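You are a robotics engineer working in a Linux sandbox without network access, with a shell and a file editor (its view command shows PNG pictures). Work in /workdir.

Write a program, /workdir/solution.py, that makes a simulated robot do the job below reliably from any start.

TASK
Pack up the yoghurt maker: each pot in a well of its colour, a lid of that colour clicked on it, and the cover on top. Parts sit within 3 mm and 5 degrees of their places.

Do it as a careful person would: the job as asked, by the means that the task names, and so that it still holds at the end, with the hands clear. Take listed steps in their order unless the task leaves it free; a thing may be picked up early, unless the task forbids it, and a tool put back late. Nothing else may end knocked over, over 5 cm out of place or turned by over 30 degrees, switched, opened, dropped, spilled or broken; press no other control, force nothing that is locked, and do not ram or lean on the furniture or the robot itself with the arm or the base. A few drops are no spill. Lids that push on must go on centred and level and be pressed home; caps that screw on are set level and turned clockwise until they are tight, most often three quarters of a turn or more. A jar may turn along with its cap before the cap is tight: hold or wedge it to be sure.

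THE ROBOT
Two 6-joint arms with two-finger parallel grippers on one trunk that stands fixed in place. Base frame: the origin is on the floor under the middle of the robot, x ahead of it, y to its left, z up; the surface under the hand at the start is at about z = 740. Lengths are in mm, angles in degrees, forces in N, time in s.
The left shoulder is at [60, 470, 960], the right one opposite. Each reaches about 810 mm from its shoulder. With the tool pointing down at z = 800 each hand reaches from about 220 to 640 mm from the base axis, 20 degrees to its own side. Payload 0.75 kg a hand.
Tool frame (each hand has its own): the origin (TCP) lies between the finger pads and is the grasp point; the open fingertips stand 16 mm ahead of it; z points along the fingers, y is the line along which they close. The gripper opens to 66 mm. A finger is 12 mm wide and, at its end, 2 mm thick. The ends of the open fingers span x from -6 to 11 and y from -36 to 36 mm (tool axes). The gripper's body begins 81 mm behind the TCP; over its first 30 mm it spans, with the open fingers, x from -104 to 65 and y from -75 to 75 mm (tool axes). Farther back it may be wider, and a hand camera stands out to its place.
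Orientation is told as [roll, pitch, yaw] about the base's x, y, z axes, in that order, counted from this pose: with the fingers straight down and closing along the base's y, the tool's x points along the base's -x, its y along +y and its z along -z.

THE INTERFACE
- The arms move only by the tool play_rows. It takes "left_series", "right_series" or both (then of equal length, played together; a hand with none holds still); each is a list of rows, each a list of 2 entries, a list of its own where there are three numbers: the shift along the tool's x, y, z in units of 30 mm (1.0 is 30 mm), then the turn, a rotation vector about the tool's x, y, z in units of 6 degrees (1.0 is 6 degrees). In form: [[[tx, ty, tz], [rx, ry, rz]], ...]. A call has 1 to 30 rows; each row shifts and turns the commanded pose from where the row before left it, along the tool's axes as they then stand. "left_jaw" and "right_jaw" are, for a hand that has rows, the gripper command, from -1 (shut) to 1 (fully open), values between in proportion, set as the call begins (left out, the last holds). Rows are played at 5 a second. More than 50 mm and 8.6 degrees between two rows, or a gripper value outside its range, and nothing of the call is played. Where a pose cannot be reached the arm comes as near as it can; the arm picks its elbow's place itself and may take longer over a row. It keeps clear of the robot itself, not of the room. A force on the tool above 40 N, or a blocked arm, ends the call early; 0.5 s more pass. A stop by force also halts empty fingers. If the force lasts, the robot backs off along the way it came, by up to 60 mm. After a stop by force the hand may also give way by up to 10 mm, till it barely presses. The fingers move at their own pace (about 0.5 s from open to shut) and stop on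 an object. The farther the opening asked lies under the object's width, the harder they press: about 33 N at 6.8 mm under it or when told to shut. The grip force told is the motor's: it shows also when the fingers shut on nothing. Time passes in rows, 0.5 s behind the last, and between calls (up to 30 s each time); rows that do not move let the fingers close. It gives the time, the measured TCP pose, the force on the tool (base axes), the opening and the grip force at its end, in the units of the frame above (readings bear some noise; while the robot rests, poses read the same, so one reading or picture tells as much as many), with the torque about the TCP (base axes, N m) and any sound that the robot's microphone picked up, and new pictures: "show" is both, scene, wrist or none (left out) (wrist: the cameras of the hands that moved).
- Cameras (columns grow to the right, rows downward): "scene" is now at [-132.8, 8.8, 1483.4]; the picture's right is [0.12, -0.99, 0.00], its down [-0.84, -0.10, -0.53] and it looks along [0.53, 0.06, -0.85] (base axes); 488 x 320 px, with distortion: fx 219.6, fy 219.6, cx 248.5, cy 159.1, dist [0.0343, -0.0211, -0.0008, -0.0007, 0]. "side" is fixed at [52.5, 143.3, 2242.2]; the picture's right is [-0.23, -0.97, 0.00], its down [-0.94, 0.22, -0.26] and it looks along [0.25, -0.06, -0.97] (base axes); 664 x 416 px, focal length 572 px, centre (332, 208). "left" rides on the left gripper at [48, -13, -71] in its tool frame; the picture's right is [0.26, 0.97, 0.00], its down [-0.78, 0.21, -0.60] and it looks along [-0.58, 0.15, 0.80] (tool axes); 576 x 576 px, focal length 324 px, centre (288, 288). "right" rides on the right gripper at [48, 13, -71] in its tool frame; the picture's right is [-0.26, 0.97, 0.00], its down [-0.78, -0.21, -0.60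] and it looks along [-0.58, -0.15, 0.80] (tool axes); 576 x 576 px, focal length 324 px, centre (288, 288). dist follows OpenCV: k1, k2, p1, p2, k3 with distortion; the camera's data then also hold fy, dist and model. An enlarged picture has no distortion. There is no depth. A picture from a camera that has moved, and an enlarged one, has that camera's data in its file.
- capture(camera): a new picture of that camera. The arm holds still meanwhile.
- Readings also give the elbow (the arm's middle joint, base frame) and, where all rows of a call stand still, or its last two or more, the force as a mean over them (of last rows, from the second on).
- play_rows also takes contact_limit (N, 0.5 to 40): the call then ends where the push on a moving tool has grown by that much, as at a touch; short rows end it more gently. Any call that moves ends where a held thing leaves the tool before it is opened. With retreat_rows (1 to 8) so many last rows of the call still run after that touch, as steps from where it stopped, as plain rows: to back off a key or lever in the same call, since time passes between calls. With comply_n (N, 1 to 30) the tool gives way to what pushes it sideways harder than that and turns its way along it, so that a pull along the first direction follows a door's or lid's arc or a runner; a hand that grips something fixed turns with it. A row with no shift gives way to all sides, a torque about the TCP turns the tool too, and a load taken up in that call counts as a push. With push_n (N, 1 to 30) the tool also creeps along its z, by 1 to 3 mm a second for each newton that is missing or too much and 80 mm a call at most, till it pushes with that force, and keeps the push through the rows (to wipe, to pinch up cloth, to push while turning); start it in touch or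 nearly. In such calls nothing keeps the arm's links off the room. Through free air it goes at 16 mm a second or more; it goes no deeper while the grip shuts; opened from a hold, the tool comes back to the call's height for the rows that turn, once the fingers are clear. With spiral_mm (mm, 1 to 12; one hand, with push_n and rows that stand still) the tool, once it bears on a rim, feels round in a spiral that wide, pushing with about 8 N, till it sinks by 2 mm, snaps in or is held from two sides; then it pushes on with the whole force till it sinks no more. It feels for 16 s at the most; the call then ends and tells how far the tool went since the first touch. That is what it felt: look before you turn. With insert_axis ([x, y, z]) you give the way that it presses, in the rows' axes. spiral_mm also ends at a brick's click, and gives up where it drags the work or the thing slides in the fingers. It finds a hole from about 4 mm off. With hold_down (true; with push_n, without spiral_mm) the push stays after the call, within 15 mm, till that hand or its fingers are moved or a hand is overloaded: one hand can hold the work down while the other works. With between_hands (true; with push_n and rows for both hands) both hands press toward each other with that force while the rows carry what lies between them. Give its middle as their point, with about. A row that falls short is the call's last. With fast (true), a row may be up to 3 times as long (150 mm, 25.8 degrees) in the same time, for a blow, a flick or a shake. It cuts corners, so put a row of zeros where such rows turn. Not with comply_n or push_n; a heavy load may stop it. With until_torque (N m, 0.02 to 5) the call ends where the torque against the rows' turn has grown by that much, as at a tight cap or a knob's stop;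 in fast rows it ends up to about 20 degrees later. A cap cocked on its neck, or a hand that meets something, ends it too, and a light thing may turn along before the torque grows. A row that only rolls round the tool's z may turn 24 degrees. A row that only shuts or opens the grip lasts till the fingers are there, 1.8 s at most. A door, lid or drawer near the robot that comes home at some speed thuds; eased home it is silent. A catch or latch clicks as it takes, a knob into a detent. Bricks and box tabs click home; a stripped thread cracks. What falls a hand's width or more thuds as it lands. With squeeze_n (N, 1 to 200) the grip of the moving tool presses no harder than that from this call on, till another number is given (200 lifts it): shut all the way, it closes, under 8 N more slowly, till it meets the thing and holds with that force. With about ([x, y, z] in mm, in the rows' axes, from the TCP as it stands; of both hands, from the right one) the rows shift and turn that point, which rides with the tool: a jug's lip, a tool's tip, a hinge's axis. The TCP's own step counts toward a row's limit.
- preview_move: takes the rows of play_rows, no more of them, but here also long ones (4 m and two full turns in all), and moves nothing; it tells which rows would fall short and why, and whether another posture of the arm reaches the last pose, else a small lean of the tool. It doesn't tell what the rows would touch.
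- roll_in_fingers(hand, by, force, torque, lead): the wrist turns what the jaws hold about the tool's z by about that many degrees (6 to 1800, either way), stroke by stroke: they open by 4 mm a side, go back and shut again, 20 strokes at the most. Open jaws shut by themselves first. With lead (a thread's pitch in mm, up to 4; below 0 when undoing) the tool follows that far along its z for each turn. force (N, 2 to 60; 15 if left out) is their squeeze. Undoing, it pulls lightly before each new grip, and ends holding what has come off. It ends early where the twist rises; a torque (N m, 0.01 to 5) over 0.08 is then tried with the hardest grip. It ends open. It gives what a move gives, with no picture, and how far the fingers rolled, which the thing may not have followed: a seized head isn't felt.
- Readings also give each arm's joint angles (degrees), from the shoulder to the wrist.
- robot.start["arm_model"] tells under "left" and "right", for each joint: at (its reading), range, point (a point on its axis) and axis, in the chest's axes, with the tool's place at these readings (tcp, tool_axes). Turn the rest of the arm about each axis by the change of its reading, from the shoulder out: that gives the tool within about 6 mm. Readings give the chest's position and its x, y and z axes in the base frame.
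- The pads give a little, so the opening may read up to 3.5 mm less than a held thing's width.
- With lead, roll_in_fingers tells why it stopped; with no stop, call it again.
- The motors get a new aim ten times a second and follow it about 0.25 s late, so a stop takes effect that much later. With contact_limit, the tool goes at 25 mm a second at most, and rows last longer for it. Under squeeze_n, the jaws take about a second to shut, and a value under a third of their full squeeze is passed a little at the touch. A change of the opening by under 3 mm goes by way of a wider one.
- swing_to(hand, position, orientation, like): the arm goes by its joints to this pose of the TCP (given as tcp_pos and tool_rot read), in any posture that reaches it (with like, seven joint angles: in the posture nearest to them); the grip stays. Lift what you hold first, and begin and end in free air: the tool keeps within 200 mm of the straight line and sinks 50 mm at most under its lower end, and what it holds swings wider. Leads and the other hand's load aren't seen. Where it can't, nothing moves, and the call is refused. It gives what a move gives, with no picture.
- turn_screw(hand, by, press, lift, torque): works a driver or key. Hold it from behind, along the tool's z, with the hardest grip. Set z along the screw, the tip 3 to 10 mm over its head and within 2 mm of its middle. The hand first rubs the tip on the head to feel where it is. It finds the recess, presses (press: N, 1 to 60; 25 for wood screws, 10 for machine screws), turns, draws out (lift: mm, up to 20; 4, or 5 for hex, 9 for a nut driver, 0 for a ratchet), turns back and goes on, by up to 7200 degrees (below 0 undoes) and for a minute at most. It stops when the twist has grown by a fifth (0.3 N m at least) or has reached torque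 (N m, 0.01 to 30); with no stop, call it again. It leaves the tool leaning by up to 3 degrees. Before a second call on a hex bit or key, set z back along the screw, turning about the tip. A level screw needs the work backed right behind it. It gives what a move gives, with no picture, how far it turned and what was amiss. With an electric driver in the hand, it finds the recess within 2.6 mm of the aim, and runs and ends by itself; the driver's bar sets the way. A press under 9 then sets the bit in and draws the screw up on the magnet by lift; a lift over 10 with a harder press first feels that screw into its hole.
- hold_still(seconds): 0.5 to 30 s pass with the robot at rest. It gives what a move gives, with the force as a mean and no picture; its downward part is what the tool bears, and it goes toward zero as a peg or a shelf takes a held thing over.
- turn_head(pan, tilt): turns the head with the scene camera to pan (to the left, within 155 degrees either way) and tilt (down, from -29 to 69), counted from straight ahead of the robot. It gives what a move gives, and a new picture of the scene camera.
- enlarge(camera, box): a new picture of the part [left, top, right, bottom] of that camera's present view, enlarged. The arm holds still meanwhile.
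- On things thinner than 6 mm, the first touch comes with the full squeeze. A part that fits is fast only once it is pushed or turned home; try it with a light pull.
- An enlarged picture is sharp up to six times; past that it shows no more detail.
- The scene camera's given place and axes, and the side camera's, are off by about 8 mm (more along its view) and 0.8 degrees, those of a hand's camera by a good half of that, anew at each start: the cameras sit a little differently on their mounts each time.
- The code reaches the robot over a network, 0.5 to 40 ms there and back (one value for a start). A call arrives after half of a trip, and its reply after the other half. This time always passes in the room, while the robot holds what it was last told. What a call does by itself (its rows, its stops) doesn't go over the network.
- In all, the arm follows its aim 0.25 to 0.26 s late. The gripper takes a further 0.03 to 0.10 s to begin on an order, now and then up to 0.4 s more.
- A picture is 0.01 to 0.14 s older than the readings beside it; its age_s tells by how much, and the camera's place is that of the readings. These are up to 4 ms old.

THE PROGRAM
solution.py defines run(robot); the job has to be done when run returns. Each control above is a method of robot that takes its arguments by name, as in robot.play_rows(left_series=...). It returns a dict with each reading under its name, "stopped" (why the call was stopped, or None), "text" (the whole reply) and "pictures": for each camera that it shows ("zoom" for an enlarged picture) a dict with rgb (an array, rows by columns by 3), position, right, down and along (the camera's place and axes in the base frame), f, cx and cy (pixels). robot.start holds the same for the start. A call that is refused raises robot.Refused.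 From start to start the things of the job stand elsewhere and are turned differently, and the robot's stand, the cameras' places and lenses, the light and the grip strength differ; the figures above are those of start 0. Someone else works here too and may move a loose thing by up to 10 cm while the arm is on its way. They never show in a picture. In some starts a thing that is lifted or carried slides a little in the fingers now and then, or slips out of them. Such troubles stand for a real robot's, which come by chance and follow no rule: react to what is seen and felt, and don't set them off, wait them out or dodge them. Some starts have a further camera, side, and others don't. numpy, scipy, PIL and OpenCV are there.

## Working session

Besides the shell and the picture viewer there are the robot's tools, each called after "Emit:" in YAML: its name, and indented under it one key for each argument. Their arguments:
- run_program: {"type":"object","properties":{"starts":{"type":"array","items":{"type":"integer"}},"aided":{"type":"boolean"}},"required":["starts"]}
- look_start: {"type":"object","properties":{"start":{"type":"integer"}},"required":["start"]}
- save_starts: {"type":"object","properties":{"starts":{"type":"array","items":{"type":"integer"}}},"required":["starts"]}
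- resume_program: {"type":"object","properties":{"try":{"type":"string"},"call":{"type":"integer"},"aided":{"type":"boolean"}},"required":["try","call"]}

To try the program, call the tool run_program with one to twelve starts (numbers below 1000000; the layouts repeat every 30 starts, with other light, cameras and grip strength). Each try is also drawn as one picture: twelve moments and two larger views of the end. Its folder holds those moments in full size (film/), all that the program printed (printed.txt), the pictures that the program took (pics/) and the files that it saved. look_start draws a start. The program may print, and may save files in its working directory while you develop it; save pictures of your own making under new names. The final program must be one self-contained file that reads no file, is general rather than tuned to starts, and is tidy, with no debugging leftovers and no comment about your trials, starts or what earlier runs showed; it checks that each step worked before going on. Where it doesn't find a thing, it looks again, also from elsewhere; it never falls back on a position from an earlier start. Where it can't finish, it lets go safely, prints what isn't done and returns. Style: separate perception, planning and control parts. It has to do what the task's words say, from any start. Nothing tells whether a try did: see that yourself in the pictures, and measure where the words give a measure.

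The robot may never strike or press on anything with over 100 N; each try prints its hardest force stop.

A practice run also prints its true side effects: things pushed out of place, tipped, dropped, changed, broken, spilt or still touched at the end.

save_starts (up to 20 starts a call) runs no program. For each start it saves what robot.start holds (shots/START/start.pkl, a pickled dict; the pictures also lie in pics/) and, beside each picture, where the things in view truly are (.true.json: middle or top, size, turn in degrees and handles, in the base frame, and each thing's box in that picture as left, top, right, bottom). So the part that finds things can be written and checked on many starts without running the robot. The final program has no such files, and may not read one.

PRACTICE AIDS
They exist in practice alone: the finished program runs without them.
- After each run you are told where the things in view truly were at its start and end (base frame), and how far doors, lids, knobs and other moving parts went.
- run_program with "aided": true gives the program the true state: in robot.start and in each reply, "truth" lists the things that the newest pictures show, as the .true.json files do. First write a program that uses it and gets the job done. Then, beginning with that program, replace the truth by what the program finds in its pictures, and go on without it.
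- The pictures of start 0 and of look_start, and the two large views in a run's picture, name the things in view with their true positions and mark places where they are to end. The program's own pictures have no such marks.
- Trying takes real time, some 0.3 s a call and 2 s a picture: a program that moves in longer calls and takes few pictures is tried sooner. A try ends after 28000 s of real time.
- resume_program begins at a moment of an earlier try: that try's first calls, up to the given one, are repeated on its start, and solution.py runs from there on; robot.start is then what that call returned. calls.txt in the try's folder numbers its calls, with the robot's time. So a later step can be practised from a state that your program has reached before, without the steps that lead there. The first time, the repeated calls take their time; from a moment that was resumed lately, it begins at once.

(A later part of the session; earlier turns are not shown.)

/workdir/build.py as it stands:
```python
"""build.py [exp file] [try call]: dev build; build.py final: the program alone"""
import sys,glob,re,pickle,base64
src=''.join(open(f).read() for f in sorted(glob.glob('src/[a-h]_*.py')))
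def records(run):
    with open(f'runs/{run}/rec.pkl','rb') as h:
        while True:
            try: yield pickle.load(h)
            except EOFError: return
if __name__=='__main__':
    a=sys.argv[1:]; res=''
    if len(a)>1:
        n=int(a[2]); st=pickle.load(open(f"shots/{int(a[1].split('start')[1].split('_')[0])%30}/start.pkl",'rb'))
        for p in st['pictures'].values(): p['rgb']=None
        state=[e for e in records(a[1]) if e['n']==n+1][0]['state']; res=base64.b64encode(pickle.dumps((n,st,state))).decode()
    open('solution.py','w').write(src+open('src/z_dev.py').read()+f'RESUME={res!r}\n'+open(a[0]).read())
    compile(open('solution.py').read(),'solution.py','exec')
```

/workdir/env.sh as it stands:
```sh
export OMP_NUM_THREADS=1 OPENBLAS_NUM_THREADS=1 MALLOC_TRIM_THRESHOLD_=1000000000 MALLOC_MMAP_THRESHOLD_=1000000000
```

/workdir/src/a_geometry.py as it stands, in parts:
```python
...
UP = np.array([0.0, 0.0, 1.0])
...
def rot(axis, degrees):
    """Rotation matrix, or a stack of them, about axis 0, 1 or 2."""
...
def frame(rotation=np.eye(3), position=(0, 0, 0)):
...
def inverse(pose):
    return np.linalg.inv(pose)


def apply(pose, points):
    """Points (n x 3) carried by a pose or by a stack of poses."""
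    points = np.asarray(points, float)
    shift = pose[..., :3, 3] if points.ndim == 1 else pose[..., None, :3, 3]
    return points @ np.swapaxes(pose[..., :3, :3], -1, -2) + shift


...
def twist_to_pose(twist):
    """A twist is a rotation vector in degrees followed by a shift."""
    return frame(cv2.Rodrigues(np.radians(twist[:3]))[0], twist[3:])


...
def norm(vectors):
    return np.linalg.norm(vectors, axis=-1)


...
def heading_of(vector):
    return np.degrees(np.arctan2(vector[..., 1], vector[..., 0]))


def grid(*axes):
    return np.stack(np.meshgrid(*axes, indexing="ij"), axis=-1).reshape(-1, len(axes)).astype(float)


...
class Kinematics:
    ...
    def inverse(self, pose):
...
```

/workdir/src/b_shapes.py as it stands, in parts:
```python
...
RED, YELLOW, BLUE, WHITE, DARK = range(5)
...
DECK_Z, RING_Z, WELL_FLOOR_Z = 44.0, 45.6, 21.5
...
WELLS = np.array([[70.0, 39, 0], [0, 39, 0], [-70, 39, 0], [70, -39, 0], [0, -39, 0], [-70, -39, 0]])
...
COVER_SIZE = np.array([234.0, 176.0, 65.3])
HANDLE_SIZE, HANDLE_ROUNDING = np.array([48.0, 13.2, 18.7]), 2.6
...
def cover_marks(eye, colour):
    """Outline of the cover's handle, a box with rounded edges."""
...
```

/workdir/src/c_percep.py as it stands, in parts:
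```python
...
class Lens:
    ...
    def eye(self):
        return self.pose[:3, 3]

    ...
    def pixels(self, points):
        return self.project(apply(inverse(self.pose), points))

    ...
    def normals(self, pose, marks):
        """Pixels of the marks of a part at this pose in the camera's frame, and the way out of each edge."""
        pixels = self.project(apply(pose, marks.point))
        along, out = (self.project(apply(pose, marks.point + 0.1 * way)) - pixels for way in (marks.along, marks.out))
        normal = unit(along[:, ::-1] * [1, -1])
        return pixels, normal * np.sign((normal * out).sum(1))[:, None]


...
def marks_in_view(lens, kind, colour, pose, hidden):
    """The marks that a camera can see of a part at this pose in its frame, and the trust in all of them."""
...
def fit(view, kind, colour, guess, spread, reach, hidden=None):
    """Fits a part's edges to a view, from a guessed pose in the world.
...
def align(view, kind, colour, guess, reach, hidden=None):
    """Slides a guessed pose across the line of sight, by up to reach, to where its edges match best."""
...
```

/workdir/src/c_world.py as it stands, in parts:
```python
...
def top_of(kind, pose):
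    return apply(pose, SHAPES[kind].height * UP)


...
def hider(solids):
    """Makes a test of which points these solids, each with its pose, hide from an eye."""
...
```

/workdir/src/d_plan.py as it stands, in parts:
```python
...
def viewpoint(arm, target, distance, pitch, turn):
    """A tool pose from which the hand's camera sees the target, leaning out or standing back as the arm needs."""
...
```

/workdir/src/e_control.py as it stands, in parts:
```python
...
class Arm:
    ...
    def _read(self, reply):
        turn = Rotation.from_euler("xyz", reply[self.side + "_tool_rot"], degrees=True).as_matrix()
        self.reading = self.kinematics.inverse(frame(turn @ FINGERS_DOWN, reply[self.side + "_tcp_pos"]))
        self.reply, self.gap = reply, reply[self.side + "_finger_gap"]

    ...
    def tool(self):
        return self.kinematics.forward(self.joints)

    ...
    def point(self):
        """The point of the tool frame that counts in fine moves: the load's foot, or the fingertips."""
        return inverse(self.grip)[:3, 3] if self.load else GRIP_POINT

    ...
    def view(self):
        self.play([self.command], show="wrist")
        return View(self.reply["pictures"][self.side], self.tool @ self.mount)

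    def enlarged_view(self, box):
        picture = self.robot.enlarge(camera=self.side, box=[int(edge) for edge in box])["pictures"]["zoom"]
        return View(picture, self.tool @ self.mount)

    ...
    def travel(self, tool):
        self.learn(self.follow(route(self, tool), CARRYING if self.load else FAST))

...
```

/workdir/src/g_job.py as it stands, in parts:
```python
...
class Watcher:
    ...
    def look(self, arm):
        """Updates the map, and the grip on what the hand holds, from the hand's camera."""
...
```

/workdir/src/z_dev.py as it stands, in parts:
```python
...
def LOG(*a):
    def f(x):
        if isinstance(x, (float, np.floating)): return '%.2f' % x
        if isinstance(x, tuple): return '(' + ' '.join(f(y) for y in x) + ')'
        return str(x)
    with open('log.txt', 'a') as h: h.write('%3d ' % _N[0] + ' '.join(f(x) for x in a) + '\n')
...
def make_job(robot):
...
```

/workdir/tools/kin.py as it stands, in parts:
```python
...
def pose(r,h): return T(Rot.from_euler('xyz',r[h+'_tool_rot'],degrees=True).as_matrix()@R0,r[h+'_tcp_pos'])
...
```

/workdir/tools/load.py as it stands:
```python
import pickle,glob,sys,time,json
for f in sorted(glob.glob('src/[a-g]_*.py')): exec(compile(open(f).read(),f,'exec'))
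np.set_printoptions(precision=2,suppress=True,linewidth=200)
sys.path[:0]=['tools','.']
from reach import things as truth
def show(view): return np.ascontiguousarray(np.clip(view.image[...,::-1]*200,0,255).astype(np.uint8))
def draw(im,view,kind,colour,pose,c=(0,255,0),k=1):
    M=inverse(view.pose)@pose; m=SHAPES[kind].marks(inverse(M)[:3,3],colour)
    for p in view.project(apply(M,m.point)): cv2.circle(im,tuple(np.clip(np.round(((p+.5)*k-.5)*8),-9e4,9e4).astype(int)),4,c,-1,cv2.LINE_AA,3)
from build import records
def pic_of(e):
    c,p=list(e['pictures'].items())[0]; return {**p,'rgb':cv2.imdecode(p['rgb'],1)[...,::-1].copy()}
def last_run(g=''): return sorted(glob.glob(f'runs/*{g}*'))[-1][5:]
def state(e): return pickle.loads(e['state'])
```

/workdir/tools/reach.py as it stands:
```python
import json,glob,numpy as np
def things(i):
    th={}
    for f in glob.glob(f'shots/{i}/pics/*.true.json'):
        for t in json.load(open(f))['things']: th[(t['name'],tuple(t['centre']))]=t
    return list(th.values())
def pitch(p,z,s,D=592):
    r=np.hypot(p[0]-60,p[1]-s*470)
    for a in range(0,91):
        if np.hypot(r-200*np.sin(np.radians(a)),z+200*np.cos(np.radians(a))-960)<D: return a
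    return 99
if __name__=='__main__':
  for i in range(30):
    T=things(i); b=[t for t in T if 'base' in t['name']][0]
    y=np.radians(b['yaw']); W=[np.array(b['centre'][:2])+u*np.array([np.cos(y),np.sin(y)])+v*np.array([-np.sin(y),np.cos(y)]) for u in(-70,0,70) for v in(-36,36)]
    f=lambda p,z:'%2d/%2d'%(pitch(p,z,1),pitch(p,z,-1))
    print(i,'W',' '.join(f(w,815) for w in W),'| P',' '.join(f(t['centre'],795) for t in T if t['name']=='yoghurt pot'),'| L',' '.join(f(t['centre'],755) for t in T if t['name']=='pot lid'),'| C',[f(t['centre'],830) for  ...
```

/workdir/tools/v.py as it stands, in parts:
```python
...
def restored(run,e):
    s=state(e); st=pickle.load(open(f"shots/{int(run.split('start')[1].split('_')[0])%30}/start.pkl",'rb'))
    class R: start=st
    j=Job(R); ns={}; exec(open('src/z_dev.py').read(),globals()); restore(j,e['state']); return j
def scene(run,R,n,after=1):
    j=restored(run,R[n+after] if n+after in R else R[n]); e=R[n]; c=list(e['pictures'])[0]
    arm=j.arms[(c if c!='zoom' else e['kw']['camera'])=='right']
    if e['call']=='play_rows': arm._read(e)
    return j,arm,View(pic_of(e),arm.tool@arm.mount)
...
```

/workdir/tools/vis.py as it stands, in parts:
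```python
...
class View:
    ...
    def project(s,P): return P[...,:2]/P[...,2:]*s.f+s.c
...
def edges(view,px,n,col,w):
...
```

View /workdir/views/a.png

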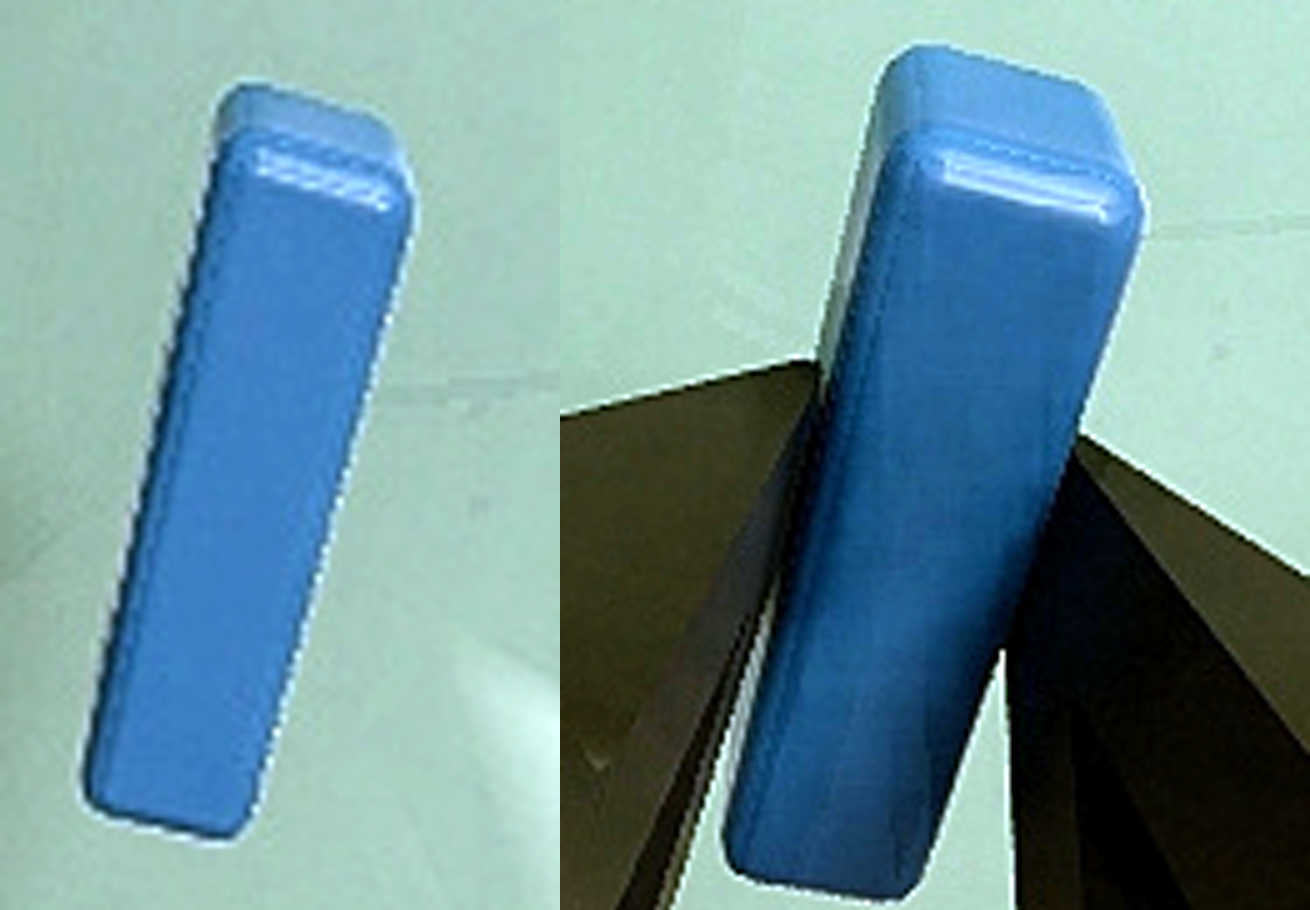

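```bash
cd /workdir && . ./env.sh && cat > exp10.py <<'EOF'
def run(robot):
    j=make_job(robot); w=j.world; arm=j.arms[0]
    try:
        j.watcher.look(arm)
        cov=[t for t in w.things if t.kind=='cover'][0]; cov.pose=frame(rot(2,90),[496.5,616.7,748])
        def zoom(p,mm):
            v=arm.view(); c=v.pixels(p); s=max(100,mm*324/norm(p-v.eye)); k=np.clip(c-s/2,0,576-s); arm.enlarged_view(np.r_[k,k+s])
        p=top_of('cover',cov.pose)-9*UP
        for d,pitch,turn in ((170,0,0),(170,25,0),(170,-30,0),(170,0,90),(170,0,-90),(170,10,45),(170,10,-45)):
            arm.travel(viewpoint(arm,p,d,pitch,turn)); zoom(p,70)
        p=apply(cov.pose,[-117,88,10]); arm.travel(viewpoint(arm,p,170,10,0)); zoom(p,70)
        p=apply(cov.pose,[117,88,10]); arm.travel(viewpoint(arm,p,170,10,0)); zoom(p,70)
        p=apply(w.base.pose,[122,-93,50]); arm.travel(viewpoint(arm,p,150,0,0)); zoom(p,60)
    except Exception: LOG(_tb.format_exc())
EOF
python build.py exp10.py 014_start1 161
```

```text
(no output)
```

Emit:
resume_program:
  try: "014_start1"
  call: 161

```text
start 1: the program ran to its end; ended at 337 s after 32 calls; force stops 0; side effects: none; picture: runs/016_start1/film.png
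truly, at the start (base frame, mm): yoghurt maker base middle [469.0, 330.0, 767.0], turned -90.0 degrees; yoghurt pot middle [538.0, -20.0, 782.0], turned 39.0 degrees; yoghurt pot middle [330.0, 280.0, 774.0], turned 82.0 degrees; yoghurt pot middle [449.0, 132.0, 782.0], turned -90.0 degrees; yoghurt pot middle [633.0, 189.0, 774.0], turned 161.0 degrees; yoghurt pot middle [606.0, 101.0, 780.0], turned 146.0 degrees; yoghurt pot middle [600.0, -122.0, 778.0], turned 40.0 degrees; clear cover middle [497.0, 620.0, 790.0], turned -90.0 degrees; pot lid middle [434.0, 881.0, 748.0], turned 114.0 degrees; pot lid middle [626.0, 322.0, 748.0], turned 14.0 degrees; pot lid middle [316.0, 619.0, 756.0], turned -63.0 degrees; pot lid middle [415.0, 41.0, 756.0], turned 177.0 degrees; pot lid middle [348.0, -167.0, 748.0], turned 159.0 degrees; pot lid middle [323.0, 533.0, 756.0], turned -90.0 degrees; parts board middle [449.0, 40.0, 744.0], turned -90.0 degrees; yoghurt maker leaflet middle [786.0, 323.0, 873.0], turned -92.0 degrees
truly, at the end (base frame, mm): yoghurt maker base middle [469.0, 330.0, 767.0], turned -90.0 degrees; yoghurt pot middle [509.0, 329.0, 796.0], turned 37.0 degrees; yoghurt pot middle [507.0, 261.0, 796.0], turned 73.0 degrees; yoghurt pot middle [507.0, 400.0, 796.0], turned -88.0 degrees; yoghurt pot middle [633.0, 189.0, 774.0], turned 161.0 degrees; yoghurt pot middle [606.0, 101.0, 780.0], turned 146.0 degrees; yoghurt pot middle [600.0, -122.0, 778.0], turned 40.0 degrees; clear cover middle [497.0, 620.0, 790.0], turned -90.0 degrees; pot lid middle [434.0, 881.0, 748.0], turned 114.0 degrees; pot lid middle [507.0, 261.0, 830.0], turned 6.0 degrees; pot lid middle [316.0, 619.0, 756.0], turned -63.0 degrees; pot lid middle [415.0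, 41.0, 756.0], turned 177.0 degrees; pot lid middle [348.0, -167.0, 748.0], turned 159.0 degrees; pot lid middle [323.0, 533.0, 756.0], turned -90.0 degrees; parts board middle [449.0, 40.0, 744.0], turned -90.0 degrees; parts board middle [449.0, 620.0, 744.0], turned -90.0 degrees
```

```bash
cd /workdir && . ./env.sh && ./L 016; python - <<'EOF'
exec(open('tools/load.py').read())
ims=[cv2.resize(np.clip(pic_of(e)['rgb'][...,::-1]*1.5,0,255).astype(np.uint8),(380,380),interpolation=cv2.INTER_AREA) for e in records(last_run('016')) if e['call']=='enlarge']
cv2.imwrite('views/a.png',np.vstack([np.hstack(ims[:5]),np.hstack(ims[5:10])]))
EOF
```

```text
162   look 5 [] [-0.04  0.23 -0.3  -0.04]
```

View /workdir/views/a.png

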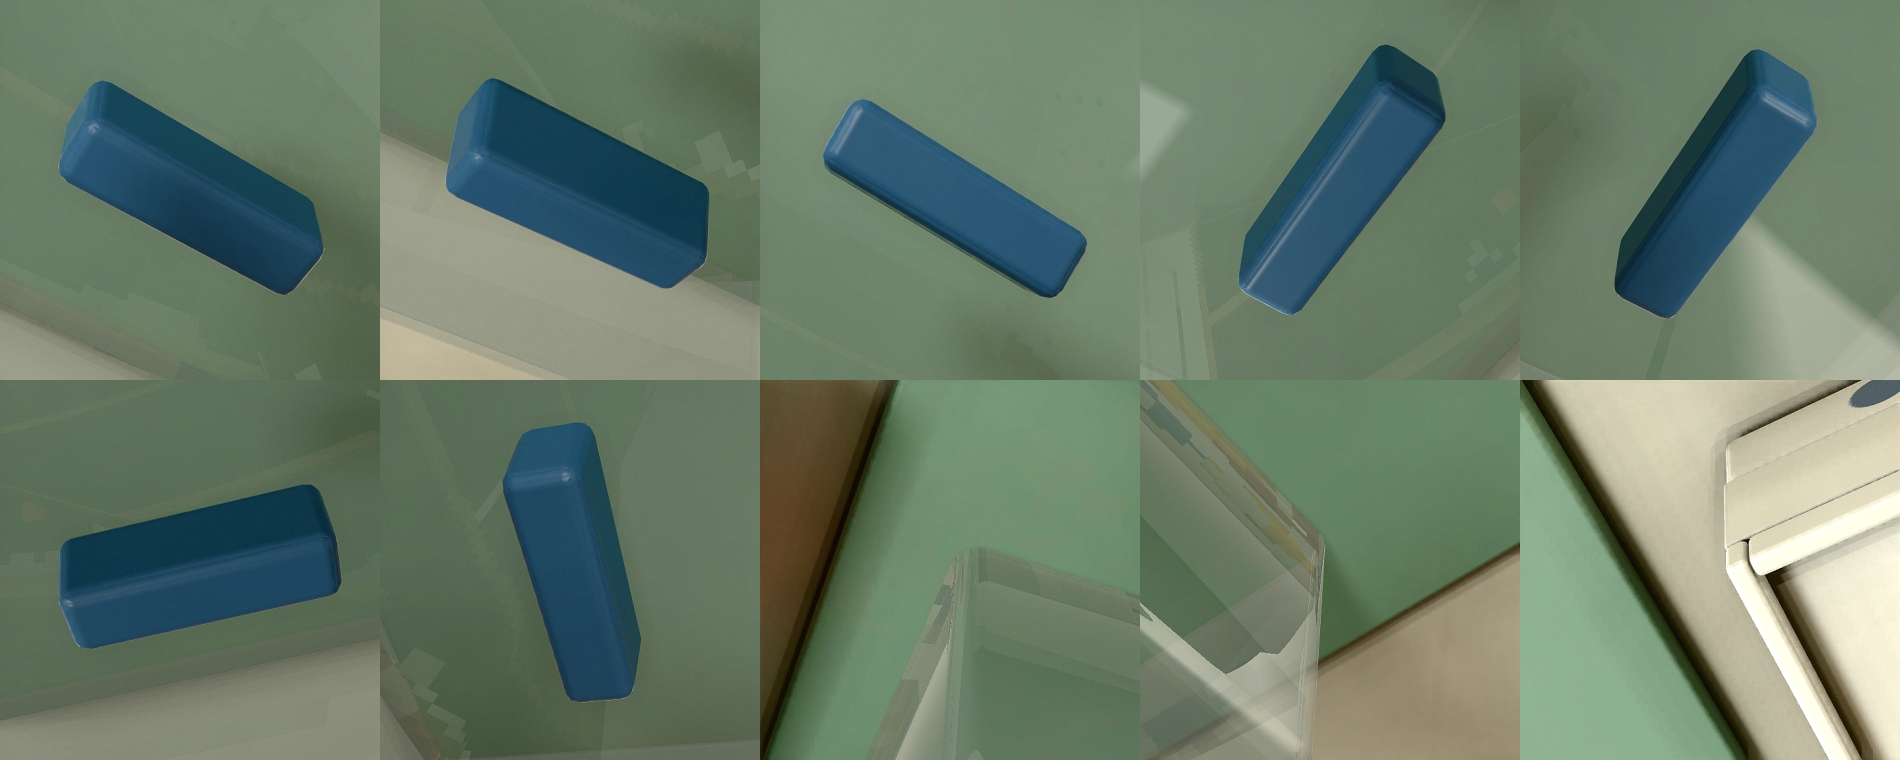

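```bash
cd /workdir && . ./env.sh && cat > /tmp/a.py <<'EOF'
exec(open('tools/v.py').read())
run=last_run('016'); R={e['n']:e for e in records(run)}
V=[scene(run,R,n,0)[2] for n in R if R[n]['call']=='enlarge'][:7]
cov=frame(rot(2,90),[496.5,616.7,748])
def setd(d):
    global HANDLE_SIZE,HANDLE_ROUNDING
    HANDLE_SIZE=np.array(d[:3]); HANDLE_ROUNDING=d[3]; COVER_SIZE[2]=84-d[2]
d=np.array([49,13.5,19,2.2])
for it in range(3):
    setd(d); P=[];C=[]
    for v in V:
        p=fit(v,'cover',BLUE,align(v,'cover',BLUE,cov,8),[1,1,3,5,5,5],2).pose; M=inverse(v.pose)@p
        m=cover_marks(inverse(M)[:3,3],BLUE); px,nr=v.normals(M,m); e,f=v.edges(px,nr,m.colour,6,True); P.append(M); C.append(e[f])
    def res(x):
        setd([d[0],*x[:3]]); out=[]
        for k,v in enumerate(V):
            M=P[k]@frame(position=75*UP)@twist_to_pose(x[3+6*k:9+6*k])@frame(position=-75*UP)
            core=grid(*[[-h,h] for h in HANDLE_SIZE/2-HANDLE_ROUNDING])+(84-HANDLE_SIZE[2]/2)*UP
            sph=Rotation.random(1500,random_state=0).apply([0,0,1]); pts=v.project(apply(M,(core[:,None]+sph*HANDLE_ROUNDING).reshape(-1,3)))
            from scipy.spatial import ConvexHull
            eq=ConvexHull(pts).equations; out.append((C[k]@eq[:,:2].T+eq[:,2]).max(1)); out.append(x[3+6*k:5+6*k]*3)
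        return np.concatenate(out)
    r=least_squares(res,np.r_[d[1:],np.zeros(42)],loss='soft_l1',f_scale=.7,diff_step=None,x_scale=1,max_nfev=12); d[1:]=r.x[:3]; setd(d)
    T=np.array([top_of('cover',v.pose@P[k]@frame(position=75*UP)@twist_to_pose(r.x[3+6*k:9+6*k])@frame(position=-75*UP)) for k,v in enumerate(V)])
    E=np.array([v.eye for v in V]); s=(832-E[:,2])/(T[:,2]-E[:,2]); print(d,np.median(abs(r.fun)),'scale for z=832',s*d[0]); 
    A=np.c_[np.tile(np.eye(3),(7,1)),-(T-E).reshape(-1,1)]; x=np.linalg.lstsq(A,E.ravel(),rcond=None)[0]; print(' triangulated',x[:3],x[3]*d[0])
    print([round(heading_of((v.pose@P[k]@twist_to_pose(r.x[3+6*k:9+6*k]))[:3,0]),2) for k,v in enumerate(V)])
EOF
time python /tmp/a.py
```

```text
[49.   13.6  19.51  2.97] 0.15763135875450018 scale for z=832 [49.28 49.4  48.99 49.18 49.2  49.22 49.15]
 triangulated [496.67 617.8  830.62] 49.69305625074571
[np.float64(90.38), np.float64(90.46), np.float64(90.39), np.float64(90.65), np.float64(90.32), np.float64(90.64), np.float64(90.56)]
[49.   13.56 19.45  2.86] 0.13249164723963958 scale for z=832 [49.24 49.32 48.99 49.04 49.14 49.16 49.1 ]
 triangulated [496.67 617.75 830.65] 49.62252120768351
[np.float64(90.34), np.float64(90.45), np.float64(90.35), np.float64(90.58), np.float64(90.3), np.float64(90.8), np.float64(90.55)]
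[49.   13.54 19.42  2.79] 0.1389078253545506 scale for z=832 [49.2  49.28 48.99 48.97 49.1  49.12 49.07]
 triangulated [496.67 617.75 830.63] 49.59311301099899
[np.float64(90.33), np.float64(90.44), np.float64(90.36), np.float64(90.62), np.float64(90.32), np.float64(90.77), np.float64(90.55)]
real	0m31.416s
user	0m30.644s
sys	0m0.756s
```

```bash
cd /workdir && . ./env.sh && cat > /tmp/a.py <<'EOF'
exec(open('tools/v.py').read())
run=last_run('012'); R={e['n']:e for e in records(run)}
j=restored(run,R[47]); arm=j.arms[0]; base=j.world.base.pose; V=[]
for n in (12,14,22,24,26):
    arm._read(R[n]); V.append((View(pic_of(R[n]),arm.tool@arm.mount),hider(arm.solids)))
def score():
    out=[];Z=[]
    for v,h in V:
        s=fit(v,'base',None,base,[2,2,2,9,9,9],4,h); M=inverse(v.pose)@s.pose; m,_=marks_in_view(v,'base',None,M,h); px,nr=v.normals(M,m); e,f=v.edges(px,nr,m.colour,3,False)
        d=((e-px)*nr).sum(1); rad=np.min([norm((m.point-w)[:,:2]) for w in WELLS],0); z=m.point[:,2]
        grp=[(rad>31)&(z>RING_Z-.1),(rad>31)&(z<RING_Z-.1),(rad<31)&(z>RING_Z-.1),(rad<31)&(z<RING_Z-.1)]
        out.append([np.median(d[f&g]) for g in grp]+[np.median(abs(d[f]))]); Z.append(s.pose[2,3])
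    return np.nanmean(out,0),np.array(Z)
for dep,lip in ((27.3,1.6),(26,1.6),(25,1.6),(24,1.6),(26,1),(26,2)):
    WELL_FLOOR_Z=RING_Z-dep; DECK_Z=RING_Z-lip; print(dep,lip,*score())
EOF
python /tmp/a.py
```

```text
Traceback (most recent call last):
  File "/tmp/a.py", line 5, in <module>
    arm._read(R[n]); V.append((View(pic_of(R[n]),arm.tool@arm.mount),hider(arm.solids)))
    ~~~~~~~~~^^^^^^
  File "src/e_control.py", line 50, in _read
    turn = Rotation.from_euler("xyz", reply[self.side + "_tool_rot"], degrees=True).as_matrix()
                                      ~~~~~^^^^^^^^^^^^^^^^^^^^^^^^^
KeyError: 'left_tool_rot'
```

```bash
cd /workdir && . ./env.sh && sed -i 's/for n in (12,14,22,24,26)/for n in (11,14,22,24,26,48)/' /tmp/a.py && python /tmp/a.py
```

```text
27.3 1.6 [-0.01 -0.08 -0.44 -0.03  0.2 ] [740.2  740.68 740.04 739.77 740.63 739.76]
26 1.6 [ 0.05 -0.11 -0.38  0.31  0.24] [740.31 740.64 739.9  739.75 740.58 739.89]
25 1.6 [ 0.06 -0.11 -0.35  0.71  0.26] [740.29 740.62 739.94 739.63 740.59 739.84]
24 1.6 [ 0.03 -0.09 -0.41  1.3   0.24] [740.26 740.64 740.01 739.74 740.62 739.83]
26 1 [ 0.14 -0.03 -0.21  0.25  0.25] [740.24 740.48 739.83 739.56 740.3  739.53]
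26 2 [ 0.02 -0.18 -0.46  0.35  0.26] [740.34 740.71 739.95 739.82 740.69 739.98]
```

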